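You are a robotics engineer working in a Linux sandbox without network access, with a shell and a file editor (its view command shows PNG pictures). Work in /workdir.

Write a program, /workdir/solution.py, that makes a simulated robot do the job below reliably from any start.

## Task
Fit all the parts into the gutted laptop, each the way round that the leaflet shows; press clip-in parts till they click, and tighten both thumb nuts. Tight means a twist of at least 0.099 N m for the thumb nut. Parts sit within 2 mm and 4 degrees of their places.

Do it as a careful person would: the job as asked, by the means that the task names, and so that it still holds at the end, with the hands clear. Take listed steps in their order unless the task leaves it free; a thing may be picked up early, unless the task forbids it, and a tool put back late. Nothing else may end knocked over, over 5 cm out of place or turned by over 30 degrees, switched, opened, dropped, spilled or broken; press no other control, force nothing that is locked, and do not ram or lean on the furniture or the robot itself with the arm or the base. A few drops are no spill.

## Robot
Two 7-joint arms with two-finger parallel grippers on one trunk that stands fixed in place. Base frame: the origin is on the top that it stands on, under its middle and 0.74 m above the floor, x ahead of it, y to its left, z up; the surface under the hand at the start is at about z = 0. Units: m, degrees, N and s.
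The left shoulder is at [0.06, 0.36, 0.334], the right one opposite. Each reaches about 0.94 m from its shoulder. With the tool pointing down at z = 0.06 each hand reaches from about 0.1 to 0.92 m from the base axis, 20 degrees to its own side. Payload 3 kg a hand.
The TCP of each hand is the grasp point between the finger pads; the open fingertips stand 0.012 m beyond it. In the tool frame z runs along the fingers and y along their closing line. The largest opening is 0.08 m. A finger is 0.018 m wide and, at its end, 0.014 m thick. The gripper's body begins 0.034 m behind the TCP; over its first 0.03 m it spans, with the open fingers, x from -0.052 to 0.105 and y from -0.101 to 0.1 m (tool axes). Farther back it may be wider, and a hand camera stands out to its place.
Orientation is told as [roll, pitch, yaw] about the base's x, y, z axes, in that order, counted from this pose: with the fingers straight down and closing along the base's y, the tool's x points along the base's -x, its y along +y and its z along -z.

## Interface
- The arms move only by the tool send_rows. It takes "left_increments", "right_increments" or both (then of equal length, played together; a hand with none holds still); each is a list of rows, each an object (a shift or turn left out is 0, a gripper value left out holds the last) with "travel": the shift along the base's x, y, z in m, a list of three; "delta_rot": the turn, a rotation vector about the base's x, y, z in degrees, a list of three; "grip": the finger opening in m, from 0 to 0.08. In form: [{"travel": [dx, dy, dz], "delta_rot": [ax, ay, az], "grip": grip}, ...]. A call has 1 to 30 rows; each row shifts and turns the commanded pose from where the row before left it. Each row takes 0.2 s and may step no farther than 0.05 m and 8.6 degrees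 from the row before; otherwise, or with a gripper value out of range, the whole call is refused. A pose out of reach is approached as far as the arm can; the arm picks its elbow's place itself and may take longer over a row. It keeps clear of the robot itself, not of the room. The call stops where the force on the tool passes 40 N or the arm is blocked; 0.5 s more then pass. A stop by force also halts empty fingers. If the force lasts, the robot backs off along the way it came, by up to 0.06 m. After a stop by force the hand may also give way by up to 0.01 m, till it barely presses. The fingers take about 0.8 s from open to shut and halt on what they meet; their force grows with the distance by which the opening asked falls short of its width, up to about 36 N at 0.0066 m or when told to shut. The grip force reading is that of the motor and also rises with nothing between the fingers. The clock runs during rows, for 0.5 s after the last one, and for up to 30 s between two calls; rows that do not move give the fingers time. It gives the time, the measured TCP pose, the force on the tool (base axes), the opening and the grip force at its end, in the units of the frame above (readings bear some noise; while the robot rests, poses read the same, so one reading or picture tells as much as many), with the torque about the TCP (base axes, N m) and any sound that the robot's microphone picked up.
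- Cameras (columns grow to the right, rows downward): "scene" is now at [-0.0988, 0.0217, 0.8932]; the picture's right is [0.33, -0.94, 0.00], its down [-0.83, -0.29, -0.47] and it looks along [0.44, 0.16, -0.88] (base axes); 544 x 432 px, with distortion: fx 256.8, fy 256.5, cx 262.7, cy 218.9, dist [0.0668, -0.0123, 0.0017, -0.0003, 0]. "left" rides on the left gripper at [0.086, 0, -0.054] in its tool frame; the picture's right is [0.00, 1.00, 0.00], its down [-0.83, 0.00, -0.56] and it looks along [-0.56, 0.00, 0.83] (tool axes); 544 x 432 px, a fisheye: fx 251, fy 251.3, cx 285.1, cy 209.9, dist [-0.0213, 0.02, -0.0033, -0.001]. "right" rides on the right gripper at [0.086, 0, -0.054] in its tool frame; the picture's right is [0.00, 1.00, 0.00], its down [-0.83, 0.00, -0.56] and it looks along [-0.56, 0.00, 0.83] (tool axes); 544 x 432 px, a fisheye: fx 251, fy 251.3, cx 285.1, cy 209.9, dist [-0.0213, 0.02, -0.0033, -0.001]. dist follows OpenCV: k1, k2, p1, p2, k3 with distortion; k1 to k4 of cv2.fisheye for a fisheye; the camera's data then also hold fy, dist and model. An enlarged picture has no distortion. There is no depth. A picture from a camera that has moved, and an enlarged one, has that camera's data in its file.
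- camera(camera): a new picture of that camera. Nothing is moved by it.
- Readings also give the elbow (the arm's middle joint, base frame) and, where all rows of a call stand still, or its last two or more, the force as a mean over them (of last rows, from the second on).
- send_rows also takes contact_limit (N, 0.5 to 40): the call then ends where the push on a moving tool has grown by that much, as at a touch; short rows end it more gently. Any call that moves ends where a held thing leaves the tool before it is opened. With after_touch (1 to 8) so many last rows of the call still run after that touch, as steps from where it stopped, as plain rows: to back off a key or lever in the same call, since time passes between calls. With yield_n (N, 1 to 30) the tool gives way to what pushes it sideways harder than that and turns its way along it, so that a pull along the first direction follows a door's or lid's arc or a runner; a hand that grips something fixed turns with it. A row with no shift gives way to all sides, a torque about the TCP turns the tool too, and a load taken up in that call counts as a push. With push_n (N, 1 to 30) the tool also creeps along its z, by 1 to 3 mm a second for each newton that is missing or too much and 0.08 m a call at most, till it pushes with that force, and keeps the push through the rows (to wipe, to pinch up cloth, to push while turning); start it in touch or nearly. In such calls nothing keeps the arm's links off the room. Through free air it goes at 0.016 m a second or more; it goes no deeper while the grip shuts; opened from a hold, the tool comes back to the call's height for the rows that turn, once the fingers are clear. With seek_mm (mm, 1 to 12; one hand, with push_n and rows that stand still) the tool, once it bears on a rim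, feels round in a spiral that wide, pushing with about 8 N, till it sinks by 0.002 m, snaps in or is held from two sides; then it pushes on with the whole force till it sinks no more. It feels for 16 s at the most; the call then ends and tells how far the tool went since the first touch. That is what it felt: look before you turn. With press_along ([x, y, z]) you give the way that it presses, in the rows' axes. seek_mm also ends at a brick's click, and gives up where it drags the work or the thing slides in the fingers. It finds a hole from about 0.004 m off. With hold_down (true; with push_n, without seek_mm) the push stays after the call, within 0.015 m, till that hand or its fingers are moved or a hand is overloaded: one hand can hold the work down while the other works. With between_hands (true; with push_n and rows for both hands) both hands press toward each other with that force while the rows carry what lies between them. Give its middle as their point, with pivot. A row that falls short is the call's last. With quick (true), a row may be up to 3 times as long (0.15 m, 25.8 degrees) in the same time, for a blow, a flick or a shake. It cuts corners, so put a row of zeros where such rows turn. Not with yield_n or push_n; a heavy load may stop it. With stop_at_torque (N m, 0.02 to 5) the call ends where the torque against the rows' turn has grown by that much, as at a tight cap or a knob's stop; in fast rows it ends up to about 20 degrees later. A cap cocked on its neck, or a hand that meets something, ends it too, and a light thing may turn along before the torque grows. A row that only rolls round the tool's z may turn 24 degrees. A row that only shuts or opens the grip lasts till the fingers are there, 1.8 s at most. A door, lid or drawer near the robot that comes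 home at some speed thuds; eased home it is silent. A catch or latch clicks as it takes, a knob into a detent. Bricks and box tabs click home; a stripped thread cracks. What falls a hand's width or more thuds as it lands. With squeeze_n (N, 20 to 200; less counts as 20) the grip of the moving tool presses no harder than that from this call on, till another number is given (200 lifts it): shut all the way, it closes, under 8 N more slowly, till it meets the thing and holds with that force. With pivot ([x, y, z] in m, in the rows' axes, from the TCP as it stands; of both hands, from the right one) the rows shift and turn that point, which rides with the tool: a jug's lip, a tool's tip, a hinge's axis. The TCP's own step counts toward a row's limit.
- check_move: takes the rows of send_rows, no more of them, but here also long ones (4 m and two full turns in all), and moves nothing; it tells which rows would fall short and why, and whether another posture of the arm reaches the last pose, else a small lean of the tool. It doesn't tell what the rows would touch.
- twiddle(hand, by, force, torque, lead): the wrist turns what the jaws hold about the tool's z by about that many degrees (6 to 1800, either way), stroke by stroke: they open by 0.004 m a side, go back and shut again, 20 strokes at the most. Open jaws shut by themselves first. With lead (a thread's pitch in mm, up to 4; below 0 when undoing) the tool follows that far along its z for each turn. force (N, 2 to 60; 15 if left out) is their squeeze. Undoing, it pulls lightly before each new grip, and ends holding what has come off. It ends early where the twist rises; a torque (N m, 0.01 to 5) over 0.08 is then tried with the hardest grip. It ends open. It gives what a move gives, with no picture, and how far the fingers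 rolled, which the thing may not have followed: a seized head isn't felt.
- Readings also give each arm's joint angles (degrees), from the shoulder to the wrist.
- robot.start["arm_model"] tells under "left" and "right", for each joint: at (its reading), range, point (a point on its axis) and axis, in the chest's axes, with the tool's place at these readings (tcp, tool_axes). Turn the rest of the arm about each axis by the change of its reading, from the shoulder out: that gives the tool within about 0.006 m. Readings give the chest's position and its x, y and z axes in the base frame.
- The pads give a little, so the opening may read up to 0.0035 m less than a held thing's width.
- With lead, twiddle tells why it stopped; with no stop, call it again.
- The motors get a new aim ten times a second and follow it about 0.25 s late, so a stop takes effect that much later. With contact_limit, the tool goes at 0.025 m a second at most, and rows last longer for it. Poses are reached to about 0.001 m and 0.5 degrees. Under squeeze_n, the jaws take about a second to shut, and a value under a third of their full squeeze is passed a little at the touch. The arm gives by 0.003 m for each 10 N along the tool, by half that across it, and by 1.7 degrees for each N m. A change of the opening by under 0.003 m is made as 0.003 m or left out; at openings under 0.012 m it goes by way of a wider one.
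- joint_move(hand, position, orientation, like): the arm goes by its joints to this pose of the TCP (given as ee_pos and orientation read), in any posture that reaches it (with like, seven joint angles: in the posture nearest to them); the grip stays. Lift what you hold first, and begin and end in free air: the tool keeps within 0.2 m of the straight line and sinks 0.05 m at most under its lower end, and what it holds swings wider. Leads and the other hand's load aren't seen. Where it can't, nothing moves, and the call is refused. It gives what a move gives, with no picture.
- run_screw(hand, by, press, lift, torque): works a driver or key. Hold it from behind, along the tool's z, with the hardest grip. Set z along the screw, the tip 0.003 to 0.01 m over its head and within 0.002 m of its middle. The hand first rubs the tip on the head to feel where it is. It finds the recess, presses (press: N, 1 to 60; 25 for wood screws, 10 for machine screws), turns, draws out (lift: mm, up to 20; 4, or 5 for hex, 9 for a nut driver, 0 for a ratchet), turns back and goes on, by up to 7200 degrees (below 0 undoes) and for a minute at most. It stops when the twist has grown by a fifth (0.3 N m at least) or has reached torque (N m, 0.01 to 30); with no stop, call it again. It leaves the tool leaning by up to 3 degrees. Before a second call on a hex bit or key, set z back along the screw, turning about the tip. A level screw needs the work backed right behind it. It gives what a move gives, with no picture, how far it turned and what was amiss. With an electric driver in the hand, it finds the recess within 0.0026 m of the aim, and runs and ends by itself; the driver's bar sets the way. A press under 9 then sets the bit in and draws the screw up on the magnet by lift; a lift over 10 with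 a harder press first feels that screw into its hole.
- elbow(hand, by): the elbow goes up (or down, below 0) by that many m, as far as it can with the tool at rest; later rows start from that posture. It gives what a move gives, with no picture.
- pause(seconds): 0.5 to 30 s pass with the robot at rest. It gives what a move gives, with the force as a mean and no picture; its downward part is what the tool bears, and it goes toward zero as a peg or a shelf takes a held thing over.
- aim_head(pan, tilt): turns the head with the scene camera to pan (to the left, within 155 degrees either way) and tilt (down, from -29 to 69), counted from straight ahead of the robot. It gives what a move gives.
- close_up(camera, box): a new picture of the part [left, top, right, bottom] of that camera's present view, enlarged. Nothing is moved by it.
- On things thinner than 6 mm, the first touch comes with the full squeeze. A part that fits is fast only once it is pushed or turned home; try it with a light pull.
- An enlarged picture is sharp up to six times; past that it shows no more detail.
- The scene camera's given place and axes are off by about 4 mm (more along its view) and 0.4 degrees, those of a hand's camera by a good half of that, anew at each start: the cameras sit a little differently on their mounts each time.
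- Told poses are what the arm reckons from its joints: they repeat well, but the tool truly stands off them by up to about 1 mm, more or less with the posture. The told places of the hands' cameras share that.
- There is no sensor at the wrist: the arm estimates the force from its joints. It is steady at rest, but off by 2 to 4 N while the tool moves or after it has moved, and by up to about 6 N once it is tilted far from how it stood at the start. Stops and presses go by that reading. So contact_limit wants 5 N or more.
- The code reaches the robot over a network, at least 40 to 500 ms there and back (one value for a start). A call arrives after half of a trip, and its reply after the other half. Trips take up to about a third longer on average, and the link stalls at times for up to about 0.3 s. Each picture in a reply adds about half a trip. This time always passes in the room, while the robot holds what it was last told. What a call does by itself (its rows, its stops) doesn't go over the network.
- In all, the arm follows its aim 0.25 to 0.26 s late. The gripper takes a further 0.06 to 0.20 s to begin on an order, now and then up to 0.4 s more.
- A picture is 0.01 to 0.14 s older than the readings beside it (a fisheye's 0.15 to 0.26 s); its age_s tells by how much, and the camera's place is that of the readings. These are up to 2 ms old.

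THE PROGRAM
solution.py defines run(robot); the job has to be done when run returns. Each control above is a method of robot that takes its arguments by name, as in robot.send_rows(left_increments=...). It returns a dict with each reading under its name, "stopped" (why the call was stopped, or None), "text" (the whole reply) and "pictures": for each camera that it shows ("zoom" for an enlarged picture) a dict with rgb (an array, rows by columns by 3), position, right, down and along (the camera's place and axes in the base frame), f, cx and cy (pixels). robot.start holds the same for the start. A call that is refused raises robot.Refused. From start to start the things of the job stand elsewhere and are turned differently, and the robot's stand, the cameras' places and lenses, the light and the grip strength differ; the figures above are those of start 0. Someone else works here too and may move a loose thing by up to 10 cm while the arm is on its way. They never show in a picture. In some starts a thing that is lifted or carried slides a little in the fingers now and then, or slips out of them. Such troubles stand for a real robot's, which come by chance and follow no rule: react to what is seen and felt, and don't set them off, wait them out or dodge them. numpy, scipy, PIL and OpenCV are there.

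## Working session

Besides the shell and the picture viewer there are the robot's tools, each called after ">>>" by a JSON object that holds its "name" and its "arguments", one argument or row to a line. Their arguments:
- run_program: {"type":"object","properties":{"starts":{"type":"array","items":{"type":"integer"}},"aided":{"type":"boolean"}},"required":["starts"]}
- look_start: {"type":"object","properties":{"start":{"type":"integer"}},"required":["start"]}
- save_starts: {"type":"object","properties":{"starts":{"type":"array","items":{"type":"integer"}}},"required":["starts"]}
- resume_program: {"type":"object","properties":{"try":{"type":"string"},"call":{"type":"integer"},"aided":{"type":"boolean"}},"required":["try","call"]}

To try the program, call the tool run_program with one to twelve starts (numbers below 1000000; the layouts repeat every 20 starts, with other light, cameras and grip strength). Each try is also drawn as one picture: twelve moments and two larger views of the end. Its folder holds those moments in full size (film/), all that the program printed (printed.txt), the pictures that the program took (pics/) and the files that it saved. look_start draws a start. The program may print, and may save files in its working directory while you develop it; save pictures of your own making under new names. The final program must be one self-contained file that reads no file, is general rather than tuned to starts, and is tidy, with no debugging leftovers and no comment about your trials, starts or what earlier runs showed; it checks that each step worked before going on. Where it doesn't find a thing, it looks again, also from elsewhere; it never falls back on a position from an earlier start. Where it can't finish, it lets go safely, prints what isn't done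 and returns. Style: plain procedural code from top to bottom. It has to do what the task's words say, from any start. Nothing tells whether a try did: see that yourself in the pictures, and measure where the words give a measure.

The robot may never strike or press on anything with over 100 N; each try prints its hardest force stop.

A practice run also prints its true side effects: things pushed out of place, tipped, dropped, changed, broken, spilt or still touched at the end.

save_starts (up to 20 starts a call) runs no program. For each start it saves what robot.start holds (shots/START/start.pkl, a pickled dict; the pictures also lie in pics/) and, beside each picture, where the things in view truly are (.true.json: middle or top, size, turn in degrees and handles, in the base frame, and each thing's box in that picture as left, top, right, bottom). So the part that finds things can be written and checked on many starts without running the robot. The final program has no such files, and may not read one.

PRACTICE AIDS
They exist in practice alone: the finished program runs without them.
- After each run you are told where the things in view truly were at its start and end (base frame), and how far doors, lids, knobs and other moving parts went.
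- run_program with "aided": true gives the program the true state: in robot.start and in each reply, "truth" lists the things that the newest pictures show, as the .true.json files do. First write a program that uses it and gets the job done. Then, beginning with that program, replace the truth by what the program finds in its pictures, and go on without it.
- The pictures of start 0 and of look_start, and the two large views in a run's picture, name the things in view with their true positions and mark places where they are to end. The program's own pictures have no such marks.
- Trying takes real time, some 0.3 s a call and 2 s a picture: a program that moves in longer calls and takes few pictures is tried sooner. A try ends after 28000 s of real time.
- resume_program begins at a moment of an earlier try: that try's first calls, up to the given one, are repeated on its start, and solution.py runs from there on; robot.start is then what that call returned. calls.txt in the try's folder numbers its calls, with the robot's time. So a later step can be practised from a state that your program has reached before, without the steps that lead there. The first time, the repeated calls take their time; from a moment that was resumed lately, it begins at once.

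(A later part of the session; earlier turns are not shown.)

>>> {"name": "run_program", "arguments": {
  "starts": [201,204,206,207,208,209,211,212,213,214,216,218]
}}

```text
start 201: the program ran to its end; ended at 2896 s after 1681 calls; force stops 0; side effects: none; picture: runs/091_start201/film.png
truly, at the start (base frame, m): gutted laptop middle [0.295, 0.154, 0.009], turned -93.0 degrees; main board middle [0.177, 0.535, 0.018], turned -169.0 degrees; heat sink middle [0.379, 0.459, 0.009], turned -79.0 degrees; cooling fan middle [0.318, 0.701, 0.005], turned -114.0 degrees; port board middle [0.524, -0.016, 0.005], turned 170.0 degrees; laptop speaker middle [0.555, -0.175, 0.005], turned -68.0 degrees; laptop speaker middle [0.359, -0.115, 0.005], turned 141.0 degrees; processor middle [0.145, -0.186, 0.015], turned -66.0 degrees; ram module middle [0.11, -0.121, 0.016], turned -66.0 degrees; ram module middle [0.167, -0.096, 0.016], turned -66.0 degrees; solid state stick middle [0.208, -0.185, 0.016], turned -66.0 degrees; wifi card middle [0.169, -0.241, 0.016], turned -66.0 degrees; coin cell middle [0.233, -0.252, 0.016], turned -66.0 degrees; thumb nut middle [0.384, -0.172, 0.005], turned 27.0 degrees; thumb nut middle [0.446, -0.063, 0.005], turned -48.0 degrees; hinge cover middle [0.443, -0.186, 0.005], turned 112.0 degrees
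truly, at the end (base frame, m): gutted laptop middle [0.295, 0.155, 0.009], turned -93.0 degrees; main board middle [0.328, 0.121, 0.022], turned -93.0 degrees; heat sink middle [0.357, 0.238, 0.019], turned -93.0 degrees; cooling fan middle [0.356, 0.274, 0.015], turned -93.0 degrees; port board middle [0.297, 0.292, 0.017], turned -93.0 degrees; laptop speaker middle [0.217, 0.011, 0.015], turned -93.0 degrees; laptop speaker middle [0.234, 0.306, 0.015], turned -93.0 degrees; ram module middle [0.352, 0.082, 0.02], turned -93.0 degrees; ram module middle [0.302, 0.084, 0.02], turned -93.0 degrees; solid state stick middle [0.291, 0.179, 0.02], turned -93.0 degrees; wifi card middle [0.351, 0.031, 0.02], turned -93.0 degrees; coin cell middle [0.301, 0.033, 0.02], turned -68.0 degrees; thumb nut middle [0.317, 0.19, 0.028], turned 96.0 degrees; thumb nut middle [0.377, 0.186, 0.028], turned 25.0 degrees; charging jack middle [0.358, -0.007, 0.016], turned -93.0 degrees; hinge cover middle [0.404, 0.206, 0.015], turned 87.0 degrees
Trouble: the cooling fan is not where it was.

start 204: the program ran to its end; ended at 2914 s after 1900 calls; force stops 0; side effects: none; picture: runs/091_start204/film.png
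truly, at the start (base frame, m): gutted laptop middle [0.311, 0.165, 0.009], turned -94.0 degrees; main board middle [0.307, 0.627, 0.014], turned -21.0 degrees; heat sink middle [0.41, 0.435, 0.009], turned -90.0 degrees; cooling fan middle [0.57, 0.655, 0.005], turned 179.0 degrees; port board middle [0.564, 0.02, 0.005], turned 19.0 degrees; laptop speaker middle [0.573, -0.117, 0.005], turned -97.0 degrees; laptop speaker middle [0.385, -0.124, 0.005], turned -72.0 degrees; processor middle [0.234, -0.149, 0.015], turned -94.0 degrees; ram module middle [0.232, -0.074, 0.016], turned -94.0 degrees; ram module middle [0.294, -0.078, 0.016], turned -94.0 degrees; solid state stick middle [0.29, -0.176, 0.016], turned -94.0 degrees; wifi card middle [0.23, -0.208, 0.016], turned -94.0 degrees; coin cell middle [0.281, -0.248, 0.016], turned -94.0 degrees; thumb nut middle [0.348, -0.046, 0.005], turned -68.0 degrees; charging jack middle [0.651, -0.182, 0.006], turned 57.0 degrees; hinge cover middle [0.561, -0.207, 0.005], turned -173.0 degrees
truly, at the end (base frame, m): gutted laptop middle [0.31, 0.168, 0.009], turned -93.0 degrees; main board middle [0.343, 0.135, 0.022], turned -93.0 degrees; heat sink middle [0.373, 0.251, 0.019], turned -93.0 degrees; cooling fan middle [0.371, 0.287, 0.015], turned -93.0 degrees; port board middle [0.312, 0.305, 0.017], turned -93.0 degrees; laptop speaker middle [0.233, 0.024, 0.015], turned -93.0 degrees; laptop speaker middle [0.248, 0.319, 0.015], turned -93.0 degrees; processor middle [0.362, 0.202, 0.019], turned -93.0 degrees; ram module middle [0.317, 0.098, 0.02], turned -93.0 degrees; ram module middle [0.367, 0.095, 0.02], turned -93.0 degrees; solid state stick middle [0.306, 0.193, 0.02], turned -93.0 degrees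; wifi card middle [0.366, 0.044, 0.02], turned -93.0 degrees; thumb nut middle [0.392, 0.2, 0.028], turned -86.0 degrees; charging jack middle [0.374, 0.006, 0.016], turned -93.0 degrees; hinge cover middle [0.412, 0.105, 0.015], turned -93.0 degrees; hinge cover middle [0.418, 0.219, 0.015], turned -93.0 degrees
Trouble: the right hand was stopped: stopped in row 4 (right hand): the held thing left the tool; the commanded pose is now the measured one.
Trouble: the right arm was stopped: stopped (right hand): the held thing left the tool; the commanded pose is now the measured one.
Trouble: the hinge cover lies on its back.
Trouble: the fingers met something on their way to the hinge cover.
Trouble: the hinge cover is not where it was.

start 206: the program ran to its end; ended at 2573 s after 1738 calls; force stops 0; side effects: none; picture: runs/091_start206/film.png
truly, at the start (base frame, m): gutted laptop middle [0.331, 0.196, 0.009], turned -90.0 degrees; main board middle [0.375, 0.692, 0.015], turned 93.0 degrees; heat sink middle [0.413, 0.459, 0.009], turned -99.0 degrees; cooling fan middle [0.4, 0.6, 0.005], turned -94.0 degrees; port board middle [0.532, -0.238, 0.005], turned -174.0 degrees; laptop speaker middle [0.42, -0.231, 0.005], turned -46.0 degrees; laptop speaker middle [0.646, -0.005, 0.005], turned 156.0 degrees; processor middle [0.266, -0.12, 0.015], turned -94.0 degrees; ram module middle [0.266, -0.046, 0.016], turned -94.0 degrees; ram module middle [0.327, -0.05, 0.016], turned -94.0 degrees; solid state stick middle [0.323, -0.148, 0.016], turned -94.0 degrees; wifi card middle [0.262, -0.18, 0.016], turned -94.0 degrees; coin cell middle [0.314, -0.22, 0.016], turned -94.0 degrees; thumb nut middle [0.574, 0.012, 0.005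], turned -36.0 degrees; thumb nut middle [0.051, -0.222, 0.005], turned 71.0 degrees; charging jack middle [0.643, -0.085, 0.006], turned -124.0 degrees
truly, at the end (base frame, m): gutted laptop middle [0.33, 0.198, 0.009], turned -90.0 degrees; main board middle [0.365, 0.166, 0.022], turned -90.0 degrees; heat sink middle [0.387, 0.285, 0.019], turned -90.0 degrees; cooling fan middle [0.383, 0.321, 0.015], turned -90.0 degrees; port board middle [0.323, 0.335, 0.017], turned -89.0 degrees; laptop speaker middle [0.259, 0.345, 0.015], turned 90.0 degrees; laptop speaker middle [0.261, 0.049, 0.015], turned -90.0 degrees; ram module middle [0.341, 0.128, 0.02], turned -90.0 degrees; ram module middle [0.391, 0.128, 0.02], turned -90.0 degrees; solid state stick middle [0.324, 0.222, 0.02], turned -90.0 degrees; wifi card middle [0.393, 0.077, 0.02], turned -90.0 degrees; coin cell middle [0.343, 0.077, 0.02], turned -94.0 degrees; thumb nut middle [0.35, 0.234, 0.028], turned 35.0 degrees; charging jack middle [0.403, 0.04, 0.016], turned -90.0 degrees; hinge cover middle [0.436, 0.141, 0.015], turned 91.0 degrees; hinge cover middle [0.435, 0.255, 0.015], turned -89.0 degrees

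start 207: the program ran to its end; ended at 3271 s after 1683 calls; force stops 1, the hardest at 40 N; side effects: none; picture: runs/091_start207/film.png
truly, at the start (base frame, m): gutted laptop middle [0.331, 0.413, 0.009], turned -91.0 degrees; main board middle [0.082, 0.645, 0.009], turned -97.0 degrees; heat sink middle [0.432, 0.68, 0.009], turned -84.0 degrees; cooling fan middle [0.445, 0.82, 0.005], turned 88.0 degrees; port board middle [0.339, -0.066, 0.005], turned -7.0 degrees; laptop speaker middle [0.44, 0.046, 0.005], turned -145.0 degrees; laptop speaker middle [0.095, 0.031, 0.005], turned -57.0 degrees; processor middle [0.249, 0.088, 0.015], turned -90.0 degrees; ram module middle [0.243, 0.162, 0.016], turned -90.0 degrees; ram module middle [0.305, 0.162, 0.016], turned -90.0 degrees; solid state stick middle [0.307, 0.064, 0.016], turned -90.0 degrees; wifi card middle [0.249, 0.028, 0.016], turned -90.0 degrees; coin cell middle [0.303, -0.008, 0.016], turned -90.0 degrees; thumb nut middle [0.128, 0.215, 0.005], turned -151.0 degrees; thumb nut middle [0.606, -0.012, 0.005], turned -149.0 degrees; charging jack middle [0.184, 0.059, 0.006], turned 53.0 degrees
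truly, at the end (base frame, m): gutted laptop middle [0.365, 0.416, 0.009], turned -91.0 degrees; main board middle [0.398, 0.384, 0.022], turned -91.0 degrees; heat sink middle [0.424, 0.502, 0.019], turned -91.0 degrees; cooling fan middle [0.421, 0.538, 0.015], turned -91.0 degrees; port board middle [0.361, 0.553, 0.017], turned -91.0 degrees; laptop speaker middle [0.297, 0.565, 0.015], turned -91.0 degrees; laptop speaker middle [0.292, 0.269, 0.015], turned 89.0 degrees; processor middle [0.416, 0.451, 0.019], turned -91.0 degrees; ram module middle [0.374, 0.346, 0.02], turned -91.0 degrees; ram module middle [0.424, 0.345, 0.02], turned -91.0 degrees; solid state stick middle [0.359, 0.44, 0.02], turned -91.0 degrees; wifi card middle [0.425, 0.294, 0.02], turned -91.0 degrees; coin cell middle [0.375, 0.295, 0.02], turned -92.0 degrees; thumb nut middle [0.446, 0.451, 0.028], turned -81.0 degrees; thumb nut middle [0.386, 0.452, 0.028], turned -170.0 degrees; charging jack middle [0.434, 0.257, 0.016], turned -91.0 degrees

start 208: the program ran to its end; ended at 2983 s after 1791 calls; force stops 0; side effects: none; picture: runs/091_start208/film.png
truly, at the start (base frame, m): gutted laptop middle [0.295, 0.211, 0.009], turned -89.0 degrees; main board middle [0.306, 0.665, 0.016], turned -155.0 degrees; heat sink middle [0.372, 0.48, 0.009], turned -80.0 degrees; cooling fan middle [0.363, 0.619, 0.005], turned -75.0 degrees; port board middle [0.448, -0.158, 0.005], turned 58.0 degrees; laptop speaker middle [0.474, -0.062, 0.005], turned 118.0 degrees; laptop speaker middle [0.111, 0.123, 0.005], turned 19.0 degrees; processor middle [0.207, -0.132, 0.015], turned -91.0 degrees; ram module middle [0.202, -0.058, 0.016], turned -91.0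 degrees; ram module middle [0.264, -0.059, 0.016], turned -91.0 degrees; solid state stick middle [0.265, -0.157, 0.016], turned -91.0 degrees; wifi card middle [0.207, -0.192, 0.016], turned -91.0 degrees; coin cell middle [0.26, -0.229, 0.016], turned -91.0 degrees; thumb nut middle [0.559, 0.042, 0.005], turned 111.0 degrees; charging jack middle [0.397, -0.039, 0.006], turned -176.0 degrees; hinge cover middle [0.355, 0.007, 0.005], turned 179.0 degrees
truly, at the end (base frame, m): gutted laptop middle [0.334, 0.215, 0.009], turned -90.0 degrees; main board middle [0.367, 0.183, 0.022], turned -90.0 degrees; heat sink middle [0.392, 0.301, 0.019], turned -90.0 degrees; cooling fan middle [0.388, 0.338, 0.015], turned -90.0 degrees; port board middle [0.328, 0.352, 0.017], turned -89.0 degrees; laptop speaker middle [0.263, 0.067, 0.015], turned 90.0 degrees; laptop speaker middle [0.265, 0.363, 0.015], turned 90.0 degrees; ram module middle [0.343, 0.145, 0.02], turned -90.0 degrees; ram module middle [0.393, 0.145, 0.02], turned -90.0 degrees; solid state stick middle [0.328, 0.24, 0.02], turned -90.0 degrees; wifi card middle [0.395, 0.094, 0.02], turned -91.0 degrees; thumb nut middle [0.354, 0.251, 0.028], turned -151.0 degrees; charging jack middle [0.405, 0.057, 0.016], turned -90.0 degrees; hinge cover middle [0.439, 0.158, 0.015], turned -90.0 degrees; hinge cover middle [0.439, 0.272, 0.015], turned -91.0 degrees; slim hard disk middle [0.263, 0.131, 0.014], turned -90.0 degrees
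Trouble: the left hand was stopped: stopped in row 4 (left hand): the held thing left the tool; the commanded pose is now the measured one.
Trouble: the thumb nut is not where it was.
Trouble: the speaker has slid too far in the fingers.

start 209: the program ran to its end; ended at 2687 s after 1691 calls; force stops 3, the hardest at 40 N; side effects: none; picture: runs/091_start209/film.png
truly, at the start (base frame, m): gutted laptop middle [0.318, 0.51, 0.009], turned -89.0 degrees; main board middle [0.148, 0.834, 0.016], turned -16.0 degrees; heat sink middle [0.411, 0.814, 0.009], turned -100.0 degrees; cooling fan middle [0.228, 0.99, 0.005], turned -127.0 degrees; port board middle [0.524, 0.022, 0.005], turned -128.0 degrees; laptop speaker middle [0.489, 0.323, 0.005], turned -77.0 degrees; laptop speaker middle [0.367, -0.025, 0.005], turned 92.0 degrees; processor middle [0.228, 0.169, 0.015], turned -95.0 degrees; ram module middle [0.229, 0.243, 0.016], turned -95.0 degrees; ram module middle [0.291, 0.238, 0.016], turned -95.0 degrees; solid state stick middle [0.284, 0.14, 0.016], turned -95.0 degrees; wifi card middle [0.223, 0.109, 0.016], turned -95.0 degrees; coin cell middle [0.274, 0.069, 0.016], turned -95.0 degrees; thumb nut middle [0.083, 0.496, 0.005], turned 141.0 degrees; thumb nut middle [0.443, 0.152, 0.005], turned 83.0 degrees; charging jack middle [0.439, 0.212, 0.006], turned -140.0 degrees
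truly, at the end (base frame, m): gutted laptop middle [0.352, 0.513, 0.009], turned -90.0 degrees; main board middle [0.387, 0.482, 0.022], turned -90.0 degrees; heat sink middle [0.409, 0.601, 0.019], turned -89.0 degrees; cooling fan middle [0.406, 0.636, 0.015], turned -90.0 degrees; port board middle [0.345, 0.651, 0.017], turned -90.0 degrees; laptop speaker middle [0.283, 0.364, 0.015], turned 90.0 degrees; laptop speaker middle [0.282, 0.661, 0.015], turned -90.0 degrees; processor middle [0.402, 0.55, 0.019], turned -89.0 degrees; ram module middle [0.363, 0.444, 0.02], turned -90.0 degrees; ram module middle [0.413, 0.444, 0.02], turned -90.0 degrees; solid state stick middle [0.346, 0.537, 0.02], turned -90.0 degrees; wifi card middle [0.415, 0.393, 0.02], turned -91.0 degrees; coin cell middle [0.365, 0.393, 0.02], turned 110.0 degrees; thumb nut middle [0.432, 0.55, 0.028], turned -5.0 degrees; thumb nut middle [0.372, 0.55, 0.028], turned 69.0 degrees; charging jack middle [0.425, 0.355, 0.016], turned -90.0 degrees
Trouble: the right hand has no clear way to its aim.
Trouble: the right hand has no clear way to its aim.
Trouble: the right hand has no clear way to its aim.

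start 211: the program ran to its end; ended at 2960 s after 1769 calls; force stops 1, the hardest at 40 N; side effects: none; picture: runs/091_start211/film.png
truly, at the start (base frame, m): gutted laptop middle [0.335, 0.31, 0.009], turned -90.0 degrees; main board middle [0.202, 0.652, 0.018], turned 3.0 degrees; heat sink middle [0.422, 0.573, 0.009], turned -83.0 degrees; cooling fan middle [0.449, 0.794, 0.005], turned 94.0 degrees; port board middle [0.096, 0.172, 0.005], turned -97.0 degrees; laptop speaker middle [0.593, -0.04, 0.005], turned 76.0 degrees; laptop speaker middle [0.385, -0.147, 0.005], turned 75.0 degrees; processor middle [0.247, -0.039, 0.015], turned -87.0 degrees; ram module middle [0.237, 0.034, 0.016], turned -87.0 degrees; ram module middle [0.299, 0.038, 0.016], turned -87.0 degrees; solid state stick middle [0.307, -0.06, 0.016], turned -87.0 degrees; wifi card middle [0.251, -0.099, 0.016], turned -87.0 degrees; coin cell middle [0.307, -0.132, 0.016], turned -87.0 degrees; thumb nut middle [0.159, 0.049, 0.005], turned -178.0 degrees; thumb nut middle [0.19, 0.289, 0.005], turned 145.0 degrees; charging jack middle [0.45, 0.04, 0.006], turned 113.0 degrees
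truly, at the end (base frame, m): gutted laptop middle [0.335, 0.31, 0.009], turned -90.0 degrees; main board middle [0.369, 0.278, 0.022], turned -90.0 degrees; heat sink middle [0.393, 0.396, 0.019], turned -90.0 degrees; cooling fan middle [0.389, 0.433, 0.015], turned -90.0 degrees; port board middle [0.33, 0.448, 0.017], turned -90.0 degrees; laptop speaker middle [0.265, 0.162, 0.015], turned 90.0 degrees; laptop speaker middle [0.265, 0.458, 0.015], turned -90.0 degrees; processor middle [0.385, 0.346, 0.019], turned -90.0 degrees; ram module middle [0.345, 0.241, 0.02], turned -90.0 degrees; ram module middle [0.395, 0.24, 0.02], turned -90.0 degrees; solid state stick middle [0.329, 0.335, 0.02], turned -90.0 degrees; wifi card middle [0.397, 0.189, 0.02], turned -91.0 degrees; coin cell middle [0.347, 0.19, 0.02], turned -88.0 degrees; thumb nut middle [0.355, 0.347, 0.028], turned 165.0 degrees; thumb nut middle [0.415, 0.346, 0.028], turned -93.0 degrees; charging jack middle [0.407, 0.152, 0.016], turned -90.0 degrees
Trouble: the left arm was stopped: stopped (left hand): the held thing left the tool; the commanded pose is now the measured one.
Looking all over the table for the heat sink.
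Trouble: the right hand was stopped: stopped in row 4 (right hand): the held thing left the tool; the commanded pose is now the measured one.

start 212: the program ran to its end; ended at 2833 s after 1679 calls; force stops 0; side effects: none; picture: runs/091_start212/film.png
truly, at the start (base frame, m): gutted laptop middle [0.346, 0.073, 0.009], turned -92.0 degrees; main board middle [0.367, 0.551, 0.015], turned -81.0 degrees; heat sink middle [0.405, 0.342, 0.009], turned -90.0 degrees; cooling fan middle [0.407, 0.461, 0.005], turned -86.0 degrees; port board middle [0.376, -0.249, 0.005], turned -109.0 degrees; laptop speaker middle [0.631, -0.024, 0.005], turned 178.0 degrees; laptop speaker middle [0.517, -0.058, 0.005], turned 101.0 degrees; processor middle [0.244, -0.274, 0.015], turned -91.0 degrees; ram module middle [0.239, -0.2, 0.016], turned -91.0 degrees; ram module middle [0.301, -0.201, 0.016], turned -91.0 degrees; solid state stick middle [0.301, -0.299, 0.016], turned -91.0 degrees; wifi card middle [0.242, -0.334, 0.016], turned -91.0 degrees; coin cell middle [0.295, -0.371, 0.016], turned -91.0 degrees; thumb nut middle [0.516, 0.0, 0.005], turned -167.0 degrees; thumb nut middle [0.174, 0.098, 0.005], turned 180.0 degrees; charging jack middle [0.178, -0.274, 0.006], turned -15.0 degrees
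truly, at the end (base frame, m): gutted laptop middle [0.326, 0.037, 0.009], turned -91.0 degrees; main board middle [0.36, 0.005, 0.022], turned -92.0 degrees; heat sink middle [0.387, 0.123, 0.019], turned -92.0 degrees; cooling fan middle [0.383, 0.159, 0.015], turned -92.0 degrees; port board middle [0.324, 0.174, 0.017], turned -92.0 degrees; laptop speaker middle [0.253, -0.109, 0.015], turned 88.0 degrees; laptop speaker middle [0.261, 0.186, 0.015], turned 88.0 degrees; ram module middle [0.385, -0.034, 0.02], turned -92.0 degrees; ram module middle [0.335, -0.033, 0.02], turned -91.0 degrees; solid state stick middle [0.321, 0.062, 0.02], turned -91.0 degrees; wifi card middle [0.386, -0.085, 0.02], turned -92.0 degrees; coin cell middle [0.336, -0.084, 0.02], turned -92.0 degrees; thumb nut middle [0.348, 0.073, 0.028], turned -99.0 degrees; charging jack middle [0.394, -0.123, 0.016], turned -92.0 degrees; hinge cover middle [0.433, 0.091, 0.015], turned 88.0 degrees; hinge cover middle [0.43, -0.023, 0.015], turned -92.0 degrees
Trouble: the right camera does not see the laptop where it was.

start 213: the program ran to its end; ended at 3140 s after 1911 calls; force stops 0; side effects: none; picture: runs/091_start213/film.png
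truly, at the start (base frame, m): gutted laptop middle [0.285, 0.26, 0.009], turned -90.0 degrees; main board middle [0.124, 0.599, 0.016], turned 142.0 degrees; heat sink middle [0.354, 0.567, 0.009], turned -100.0 degrees; cooling fan middle [0.348, 0.776, 0.005], turned 142.0 degrees; port board middle [0.4, -0.081, 0.005], turned -16.0 degrees; laptop speaker middle [0.45, 0.033, 0.005], turned -60.0 degrees; laptop speaker middle [0.556, -0.127, 0.005], turned -150.0 degrees; processor middle [0.245, -0.059, 0.015], turned -86.0 degrees; ram module middle [0.234, 0.014, 0.016], turned -86.0 degrees; ram module middle [0.296, 0.019, 0.016], turned -86.0 degrees; solid state stick middle [0.305, -0.079, 0.016], turned -86.0 degrees; wifi card middle [0.25, -0.119, 0.016], turned -86.0 degrees; coin cell middle [0.306, -0.151, 0.016], turned -86.0 degrees; thumb nut middle [0.058, -0.123, 0.005], turned -68.0 degrees; charging jack middle [-0.034, 0.077, 0.006], turned 153.0 degrees; hinge cover middle [0.43, 0.247, 0.005], turned 71.0 degrees
truly, at the end (base frame, m): gutted laptop middle [0.309, 0.263, 0.009], turned -91.0 degrees; main board middle [0.342, 0.23, 0.022], turned -91.0 degrees; heat sink middle [0.367, 0.348, 0.019], turned -91.0 degrees; cooling fan middle [0.364, 0.384, 0.015], turned -91.0 degrees; port board middle [0.305, 0.4, 0.017], turned -90.0 degrees; laptop speaker middle [0.241, 0.412, 0.015], turned -91.0 degrees; laptop speaker middle [0.236, 0.115, 0.015], turned -91.0 degrees; processor middle [0.359, 0.298, 0.019], turned -91.0 degrees; ram module middle [0.317, 0.193, 0.02], turned -91.0 degrees; ram module middle [0.367, 0.192, 0.02], turned -91.0 degrees; solid state stick middle [0.303, 0.287, 0.02], turned -91.0 degrees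; wifi card middle [0.369, 0.141, 0.02], turned -91.0 degrees; coin cell middle [0.319, 0.142, 0.02], turned -88.0 degrees; hinge cover middle [0.415, 0.318, 0.015], turned -91.0 degrees; hinge cover middle [0.413, 0.204, 0.015], turned -91.0 degrees; slim hard disk middle [0.237, 0.179, 0.014], turned -91.0 degrees
Trouble: the heat sink is not where it was.

start 214: the program ran to its end; ended at 2850 s after 1910 calls; force stops 0; side effects: none; picture: runs/091_start214/film.png
truly, at the start (base frame, m): gutted laptop middle [0.324, 0.324, 0.009], turned -89.0 degrees; main board middle [0.234, 0.754, 0.018], turned 76.0 degrees; heat sink middle [0.431, 0.593, 0.009], turned -105.0 degrees; cooling fan middle [0.427, 0.819, 0.005], turned 166.0 degrees; port board middle [0.407, -0.003, 0.005], turned -126.0 degrees; laptop speaker middle [0.512, -0.089, 0.005], turned -3.0 degrees; laptop speaker middle [0.427, 0.086, 0.005], turned 86.0 degrees; processor middle [0.249, -0.012, 0.015], turned -90.0 degrees; ram module middle [0.243, 0.062, 0.016], turned -90.0 degrees; ram module middle [0.305, 0.062, 0.016], turned -90.0 degrees; solid state stick middle [0.307, -0.036, 0.016], turned -90.0 degrees; wifi card middle [0.249, -0.072, 0.016], turned -90.0 degrees; coin cell middle [0.303, -0.108, 0.016], turned -90.0 degrees; thumb nut middle [0.554, 0.235, 0.005], turned -85.0 degrees; charging jack middle [0.691, 0.169, 0.006], turned -122.0 degrees; hinge cover middle [0.08, -0.087, 0.005], turned -159.0 degrees
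truly, at the end (base frame, m): gutted laptop middle [0.364, 0.323, 0.009], turned -87.0 degrees; main board middle [0.4, 0.292, 0.022], turned -87.0 degrees; heat sink middle [0.418, 0.412, 0.019], turned -87.0 degrees; cooling fan middle [0.412, 0.448, 0.015], turned -87.0 degrees; port board middle [0.351, 0.459, 0.017], turned -86.0 degrees; laptop speaker middle [0.302, 0.171, 0.015], turned -87.0 degrees; laptop speaker middle [0.287, 0.467, 0.015], turned -87.0 degrees; processor middle [0.412, 0.361, 0.019], turned -87.0 degrees; ram module middle [0.378, 0.253, 0.02], turned -87.0 degrees; ram module middle [0.428, 0.256, 0.02], turned -87.0 degrees; solid state stick middle [0.357, 0.346, 0.02], turned -87.0 degrees; wifi card middle [0.432, 0.205, 0.02], turned -87.0 degrees; thumb nut middle [0.442, 0.362, 0.028], turned -127.0 degrees; charging jack middle [0.444, 0.169, 0.016], turned -87.0 degrees; hinge cover middle [0.466, 0.385, 0.015], turned 93.0 degrees; hinge cover middle [0.472, 0.271, 0.015], turned -87.0 degrees
Trouble: the left hand was stopped: stopped in row 4 (left hand): the held thing left the tool; the commanded pose is now the measured one.
Trouble: the laptop is not where it was.

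start 216: the program ran to its end; ended at 3550 s after 2276 calls; force stops 0; side effects: none; picture: runs/091_start216/film.png
truly, at the start (base frame, m): gutted laptop middle [0.281, 0.275, 0.009], turned -90.0 degrees; heat sink middle [0.375, 0.536, 0.009], turned -98.0 degrees; cooling fan middle [0.392, 0.67, 0.005], turned -107.0 degrees; port board middle [0.574, 0.107, 0.005], turned 119.0 degrees; laptop speaker middle [0.357, -0.143, 0.005], turned 106.0 degrees; laptop speaker middle [0.331, -0.246, 0.005], turned 89.0 degrees; processor middle [0.23, -0.036, 0.015], turned -91.0 degrees; ram module middle [0.225, 0.038, 0.016], turned -91.0 degrees; ram module middle [0.287, 0.036, 0.016], turned -91.0 degrees; solid state stick middle [0.287, -0.062, 0.016], turned -91.0 degrees; wifi card middle [0.228, -0.096, 0.016], turned -91.0 degrees; coin cell middle [0.281, -0.133, 0.016], turned -91.0 degrees; thumb nut middle [0.118, -0.117, 0.005], turned -22.0 degrees; thumb nut middle [0.389, 0.012, 0.005], turned -90.0 degrees; charging jack middle [0.373, -0.084, 0.006], turned 120.0 degrees; hinge cover middle [0.162, -0.021, 0.005], turned 67.0 degrees
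truly, at the end (base frame, m): gutted laptop middle [0.318, 0.278, 0.009], turned -92.0 degrees; main board middle [0.351, 0.245, 0.022], turned -92.0 degrees; heat sink middle [0.378, 0.363, 0.019], turned -92.0 degrees; cooling fan middle [0.376, 0.399, 0.015], turned -92.0 degrees; port board middle [0.316, 0.415, 0.017], turned -90.0 degrees; laptop speaker middle [0.357, -0.143, 0.005], turned 106.0 degrees; laptop speaker middle [0.331, -0.246, 0.005], turned 89.0 degrees; processor middle [0.369, 0.313, 0.019], turned -92.0 degrees; ram module middle [0.326, 0.208, 0.02], turned -92.0 degrees; ram module middle [0.376, 0.206, 0.02], turned -92.0 degrees; solid state stick middle [0.313, 0.302, 0.02], turned -92.0 degrees; wifi card middle [0.376, 0.155, 0.02], turned -92.0 degrees; coin cell middle [0.326, 0.157, 0.02], turned -103.0 degrees; thumb nut middle [0.399, 0.312, 0.028], turned -94.0 degrees; charging jack middle [0.385, 0.118, 0.016], turned -92.0 degrees; hinge cover middle [0.422, 0.218, 0.015], turned -91.0 degrees
Trouble: the left hand was stopped: stopped in row 3 (left hand): the held thing left the tool; the commanded pose is now the measured one.
Trouble: the right arm was stopped: stopped (right hand): the held thing left the tool; the commanded pose is now the measured one.
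Trouble: the hinge cover lies on its back.
Trouble: the hinge cover lies on its back.
Trouble: the hinge cover is not where it was.
Trouble: the hinge cover has slid too far in the fingers.
Trouble: the hinge cover has slid too far in the fingers.
Trouble: the hinge cover is not where it was.
Trouble: the hinge cover has slid too far in the fingers.
Trouble: the hinge cover is not where it was.
Trouble: the hinge cover is not where it was.
Trouble: the hinge cover is not where it was.
Trouble: the hinge cover is not where it was.
Trouble: the hinge cover lies on its back.
Trouble: the left arm was stopped: stopped (left hand): the held thing left the tool; the commanded pose is now the measured one.
Trouble: the battery is not where it was.
Trouble: the fingers met something on their way to the battery.
Trouble: the fingers met something on their way to the battery.
Trouble: the battery is not where it was.
Trouble: the fingers met something on their way to the battery.
Trouble: the fingers met something on their way to the battery.
Trouble: the fingers met something on their way to the battery.
Trouble: the fingers met something on their way to the battery.
Trouble: the fingers met something on their way to the battery.
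Not done: the battery.
Not done: the speaker.
Not done: the speaker.

start 218: the program ran to its end; ended at 3155 s after 1726 calls; force stops 0; side effects: none; picture: runs/091_start218/film.png
truly, at the start (base frame, m): gutted laptop middle [0.285, 0.26, 0.009], turned -90.0 degrees; main board middle [0.263, 0.683, 0.019], turned 176.0 degrees; heat sink middle [0.357, 0.537, 0.009], turned -95.0 degrees; cooling fan middle [0.355, 0.683, 0.005], turned -144.0 degrees; port board middle [0.328, 0.034, 0.005], turned -119.0 degrees; laptop speaker middle [0.566, 0.005, 0.005], turned 147.0 degrees; laptop speaker middle [0.114, -0.101, 0.005], turned 88.0 degrees; processor middle [0.201, -0.054, 0.015], turned -89.0 degrees; ram module middle [0.194, 0.02, 0.016], turned -89.0 degrees; ram module middle [0.256, 0.021, 0.016], turned -89.0 degrees; solid state stick middle [0.259, -0.077, 0.016], turned -89.0 degrees; wifi card middle [0.201, -0.114, 0.016], turned -89.0 degrees; coin cell middle [0.256, -0.149, 0.016], turned -89.0 degrees; thumb nut middle [0.336, -0.214, 0.005], turned 76.0 degrees; thumb nut middle [0.381, -0.139, 0.005], turned -61.0 degrees; charging jack middle [0.457, -0.193, 0.006], turned 25.0 degrees
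truly, at the end (base frame, m): gutted laptop middle [0.285, 0.263, 0.009], turned -90.0 degrees; main board middle [0.319, 0.231, 0.022], turned -90.0 degrees; heat sink middle [0.342, 0.349, 0.019], turned -90.0 degrees; cooling fan middle [0.339, 0.386, 0.015], turned -89.0 degrees; port board middle [0.278, 0.4, 0.017], turned -90.0 degrees; laptop speaker middle [0.214, 0.41, 0.015], turned 90.0 degrees; laptop speaker middle [0.216, 0.114, 0.015], turned -90.0 degrees; processor middle [0.335, 0.299, 0.019], turned -89.0 degrees; ram module middle [0.296, 0.193, 0.02], turned -90.0 degrees; ram module middle [0.346, 0.193, 0.02], turned -90.0 degrees; solid state stick middle [0.279, 0.286, 0.02], turned -90.0 degrees; wifi card middle [0.348, 0.142, 0.02], turned -90.0 degrees; coin cell middle [0.298, 0.142, 0.02], turned -89.0 degrees; thumb nut middle [0.365, 0.299, 0.028], turned -121.0 degrees; thumb nut middle [0.305, 0.299, 0.028], turned -60.0 degrees; charging jack middle [0.358, 0.105, 0.016], turned -90.0 degrees
Trouble: the hinge cover has slid too far in the fingers.
```

```bash
cd /workdir; ls runs/091_start216; ls runs/091_start216/pics | wc -l; ls runs/091_start216/film; tail -30 runs/091_start216/calls.txt | cut -c1-200
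```

```text
calls.txt
film
film.png
pics
printed.txt
solution.py
786
00_0s.png
01_43s.png
02_159s.png
03_320s.png
04_606s.png
05_829s.png
06_1133s.png
07_1622s.png
08_2270s.png
09_2656s.png
10_3100s.png
11_3550s.png
2238 3505.1 s send_rows
2239 3506.7 s send_rows
2240 3507.6 s send_rows
2241 3509.0 s send_rows
2242 3510.6 s joint_move
2243 3511.6 s joint_move
2244 3513.9 s joint_move
2245 3514.0 s close_up
2246 3517.2 s joint_move
2247 3517.3 s close_up
2248 3519.7 s joint_move
2249 3521.9 s joint_move
2250 3523.1 s send_rows
2251 3523.1 s close_up
2252 3524.3 s joint_move
2253 3525.5 s send_rows
2254 3528.5 s send_rows
2255 3528.5 s close_up
2256 3529.8 s send_rows
2257 3532.2 s send_rows
2258 3533.8 s send_rows
2259 3535.3 s send_rows
2260 3536.9 s send_rows
2261 3537.8 s send_rows
2262 3539.2 s send_rows
2263 3540.7 s joint_move
2264 3542.7 s joint_move
2265 3546.5 s joint_move
2266 3548.6 s joint_move
2267 3549.9 s joint_move
```

View /workdir/runs/091_start216/film.png

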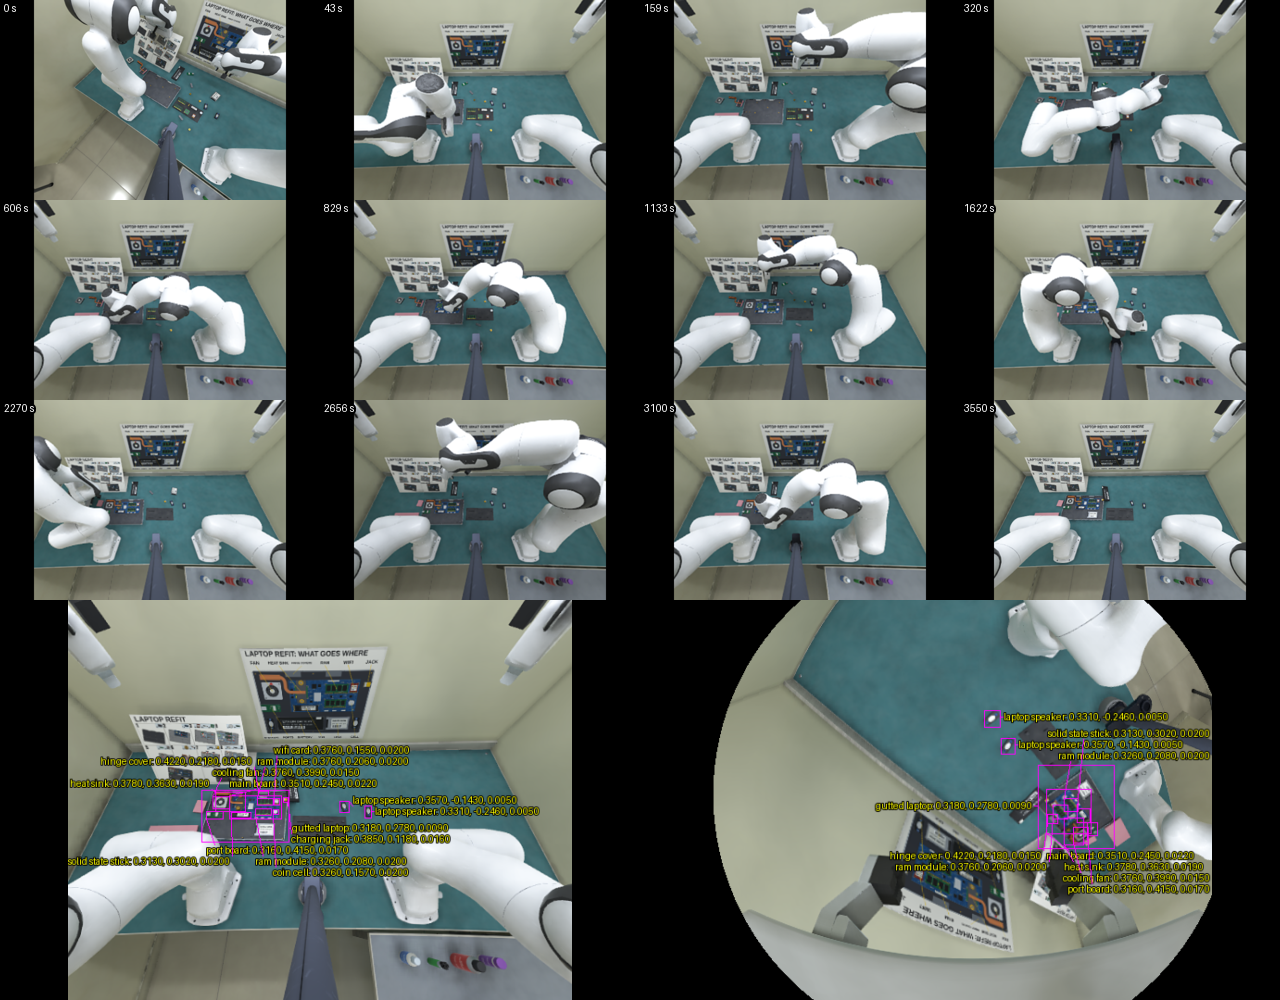

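```bash
cd /workdir; ls runs/091_start216/pics | grep png | tail -70 | tr '\n' ' '; cat dev/t_pics.py; cat src/90_run.py
```

```text
553_zoom.png 554_zoom.png 569_zoom.png 577_zoom.png 582_zoom.png 594_zoom.png 596_zoom.png 597_zoom.png 602_zoom.png 603_zoom.png 608_zoom.png 609_zoom.png 625_zoom.png 626_zoom.png 649_zoom.png 652_zoom.png 657_zoom.png 669_zoom.png 671_zoom.png 672_zoom.png 677_zoom.png 680_zoom.png 681_zoom.png 688_zoom.png 689_zoom.png 705_zoom.png 706_zoom.png 730_zoom.png 733_zoom.png 737_zoom.png 750_zoom.png 752_zoom.png 754_zoom.png 756_zoom.png 757_zoom.png 763_zoom.png 764_zoom.png 770_zoom.png 771_zoom.png 782_zoom.png 783_zoom.png 807_zoom.png 810_zoom.png 815_zoom.png 828_zoom.png 830_zoom.png 836_zoom.png 837_zoom.png 842_zoom.png 843_zoom.png 847_zoom.png 848_zoom.png 864_zoom.png 865_zoom.png 902_zoom.png 905_zoom.png 910_zoom.png 922_zoom.png 924_zoom.png 931_zoom.png 933_zoom.png 934_zoom.png 938_zoom.png 939_zoom.png 943_zoom.png 944_zoom.png 961_zoom.png 962_zoom.png 996_zoom.png 999_zoom.png import sys,glob,os,cv2,numpy as np
run=sys.argv[1]; d='/workdir/runs/%s/pics/'%run
ids=[int(x) for x in sys.argv[2:]]
fs=sorted(glob.glob(d+'*.png'),key=lambda f:int(os.path.basename(f).split('_')[0]))
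if len(ids)==2 and ids[1]-ids[0]>1: fs=[f for f in fs if ids[0]<=int(os.path.basename(f).split('_')[0])<=ids[1]]
else: fs=[f for f in fs if int(os.path.basename(f).split('_')[0]) in ids]
n=len(fs); c=2 if n<=4 else 3 if n<=9 else 4 if n<=16 else 6; W=1500//c; H=int(W*0.8)
o=np.zeros((H*((n+c-1)//c),W*c,3),np.uint8)
for k,f in enumerate(fs):
    im=cv2.imread(f); s=min(W/im.shape[1],H/im.shape[0]); im=cv2.resize(im,None,fx=s,fy=s,interpolation=cv2.INTER_AREA)[:H,:W]
    cv2.putText(im,os.path.basename(f)[:-4],(4,16),0,0.55,(0,255,255),2)
    o[k//c*H:k//c*H+im.shape[0],k%c*W:k%c*W+im.shape[1]]=im
cv2.imwrite('/workdir/o.png',o); print(n)
# ---------------------------------------------------------------- the job

TRIES = 10


def is_small(kind):
    """Whether the part is one that fits through narrow places and is easily upset."""
    return radius(MODELS[kind]) < 0.03


def look_round(robot):
    """Measure the room, once more with the arms out of the way, and find the laptop and the parts."""
    measure_room(robot)
    for hand in HANDS:
        tool = tool_pose(hand)
        glide(robot, hand, frame((-0.02 * (tool[0, 3] > 0.4), 0, max(0, OVER_ALL - tool[2, 3]))) @ tool)
    for hand in HANDS:
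        park(robot, hand)
    measure_room(robot)
    take_stock(robot, ["laptop", *GRIPS], 90 * ("laptop" in seen))
    if not seen["laptop"]:
        raise Trouble("the laptop is not in sight")
    laptop["pose"] = laptop["home"] = seen["laptop"][0][1]
    for kind in GRIPS.keys() - {"main board"}:      # what is not in sight may lie under the board
        seen[kind] += [(0, levelled(pose, 0)) for _, pose in seen["main board"][:1]]
    add_to_laptop([])


def take(robot, kind, seat):
    """Find the part and pick it up in a grip that suits its seat; first move it out of a corner or set it right."""
    for bother in (6, 10, 15, 25, 25, 25):
        name, part, view = locate(robot, kind)
        upset, among = name in UPSET or step["reversed"], in_laptop(part[:3, 3], 0.03)
        options = for_either_hand(rolling_grips(name, part)) if upset else seatings(kind, seat, laptop["pose"])
        rough = for_either_hand(rough_grips(name))
        exact, rough = (narrowed(name, options), narrowed(name, rough)) if among else (options, rough)
        cost, hand, pose, hold = best_plan(name, variants(name, part), exact, view)
        cost, fetcher, _, loose = best_plan(name, [part], rough, view, cost - options[0][0] - bother)
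        if cost > 12 and is_small(name) and elbow_room(part[None, :3, 3]) < 0.1:
            fetcher, loose = cramped_grip(name, part, view) or (fetcher, loose)
        place = clear_place(robot, fetcher, name, part, loose, options) if fetcher else None
        if place is not None:
            pick(robot, fetcher, name, part, loose)
            lay_down(robot, fetcher, place @ loose["tool"])
        elif hand and upset:
            roll_over(robot, hand, name, pose, hold)
        elif hand:
            pick(robot, hand, kind, pose, hold)
            return hand
        elif is_small(name) and kind != "speaker":
            rake_out(robot, name, part, view)
        else:
            draw_out(robot, name, part)
    raise Trouble(f"the {kind} cannot be brought within a good grip")


def bring(robot, kind, seat):
    """Take a part and leave it in its seat; a nut is screwed down at once."""
    options = seatings(kind, seat, laptop["pose"])
    if not options or options[0][0] > 5 and not step["failed"]:
        slide_laptop(robot, seats()[len(laptop["fitted"]):][:4])
    if not seatings(kind, seat, laptop["pose"]):
        raise Trouble(f"no hand reaches the place of the {kind}")
    hand = take(robot, kind, seat)
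    step.update(heard=len(sounds), pressed=0, tight=False, over=0)
    if kind == "thumb nut":
        left = set_in(robot, hand, seat, 7 * MM)
        step["reversed"] = left < 1.8 * MM
        if step["reversed"]:
            raise Trouble("the thumb nut slides over the thread and seems to be upside down")
        step["hand"] = hand
        step["tight"] = screw_down(robot, hand, left)
    else:
        resting, leeway = (1.5, 0) if kind not in CLIP_IN else (2.6, 1.9) if is_small(kind) else (4.5, 0)
        left = set_in(robot, hand, seat, arms[hand]["load"]["early"] + resting * MM, leeway * MM)
        step.update(hand=hand, over=min(left, 2 * MM) * (kind in CLIP_IN))
        let_go(robot, hand, 1.2 * MM if kind in HEMMED_IN else 3 * MM)


def fit_part(robot, kind, seat):
    """Bring a part to its seat unless it lies there already, see that it lies right, and make it fast."""
    if not step["hand"]:
        bring(robot, kind, seat)
    place = inspect(robot, step["hand"], kind, seat, step["over"])
    if place is None and (snapped(step["heard"]) and kind in CLIP_IN or step["tight"]):
        place = seat
    if place is None:
        find_laptop(robot)
        place = inspect(robot, step["hand"], kind, seat, step["over"])
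    if place is None or step["pressed"] > 2:
        step.update(hand=None, reversed=kind in BLOCKS and place is not None)
        seen[kind].insert(0, (1, laptop["pose"] @ seat))
        raise Trouble(f"the {kind} does not lie right in its place")
    down = place[2, 3] < seat[2, 3] + 1.5 * MM
    if kind == "thumb nut":
        step["tight"] = step["tight"] and down or tighten_again(robot, seat, place)
        home = step["tight"]
    else:
        step["pressed"] += 1
        home = kind == "heat sink" and down or press(robot, kind, levelled(place, seat[2, 3]))
    if not home:
        raise Trouble(f"the {kind} does not go home")
    laptop["fitted"].append((kind, levelled(place, seat[2, 3])))
    add_to_laptop(moved(MODELS[kind], laptop["fitted"][-1][1]))


def recover(robot):
    """Put back what is still held, note where a part that slipped out has fallen, and lift the hands."""
    for hand in HANDS:
        load = arms[hand]["load"]
        if holding(hand):
            lay_down(robot, hand, load["home"])
        elif load:
            fallen, arms[hand]["load"] = tool_pose(hand) @ load["pose"], None
            if load["exact"] and apart(fallen, laptop["pose"] @ step["seat"]) < 0.02:
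                step["hand"] = hand
            else:
                seen[proper(load["kind"])].insert(0, (1, levelled(fallen, 0)))
            rise(robot, hand)
            grip(robot, hand, 0.04)     # a card may still hang between the fingers by its faces
        rise(robot, hand)
    if laptop["lost"]:
        find_laptop(robot)


def persist(robot, tries, action, *arguments):
    """Try an action till it works, putting things in order before each try; tell whether it worked."""
    for _ in range(tries):
        try:
            recover(robot)
            action(robot, *arguments)
            return True
        except (Trouble, robot.Refused, ValueError, LookupError, cv2.error) as trouble:
            print(f"Trouble: {trouble}.")
    return False


def seats():
    return [(kind, frame(np.array(foot) * MM)) for kind, *foot in STEPS]


def get_ready(robot):
    now.update(robot.start)
    learn_arms(robot.start)
    return persist(robot, 2, look_round) and sum(persist(robot, 3, calibrate, hand) for hand in HANDS[::-1]) > 0


def do_step(robot, kind, seat):
    step.update(seat=seat, failed=[], absent=[], wary=1, hand=None, reversed=False, rolling=np.zeros(3))
    step.update(heard=len(sounds), pressed=0, tight=False, over=0)
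    return persist(robot, TRIES, fit_part, kind, seat)


def press_again(robot, kind, place):
    """See that no later step has lifted a fitted part."""
    step["heard"] = len(sounds)
    if not press(robot, kind, place, clicked=True):
        raise Trouble(f"the {kind} does not go home")


def run(robot):
    """Do the leaflet's steps in their order, draw both arms back, and tell what is left undone."""
    if get_ready(robot) and all(do_step(robot, kind, seat) for kind, seat in seats()):
        for kind, place in laptop["fitted"][::-1]:
            if kind in EASILY_LIFTED and not persist(robot, 3, press_again, kind, place):
                print(f"Not done: seeing that the {kind} is still home.")
    for hand in HANDS:
        if not persist(robot, 2, park, hand) and arms[hand]["load"]:
            lower(robot, hand, at_height(tool_pose(hand), TIP))
            let_go(robot, hand, 4 * MM)
    for kind, _ in seats()[len(laptop["fitted"]):]:
        print(f"Not done: the {kind}.")
```

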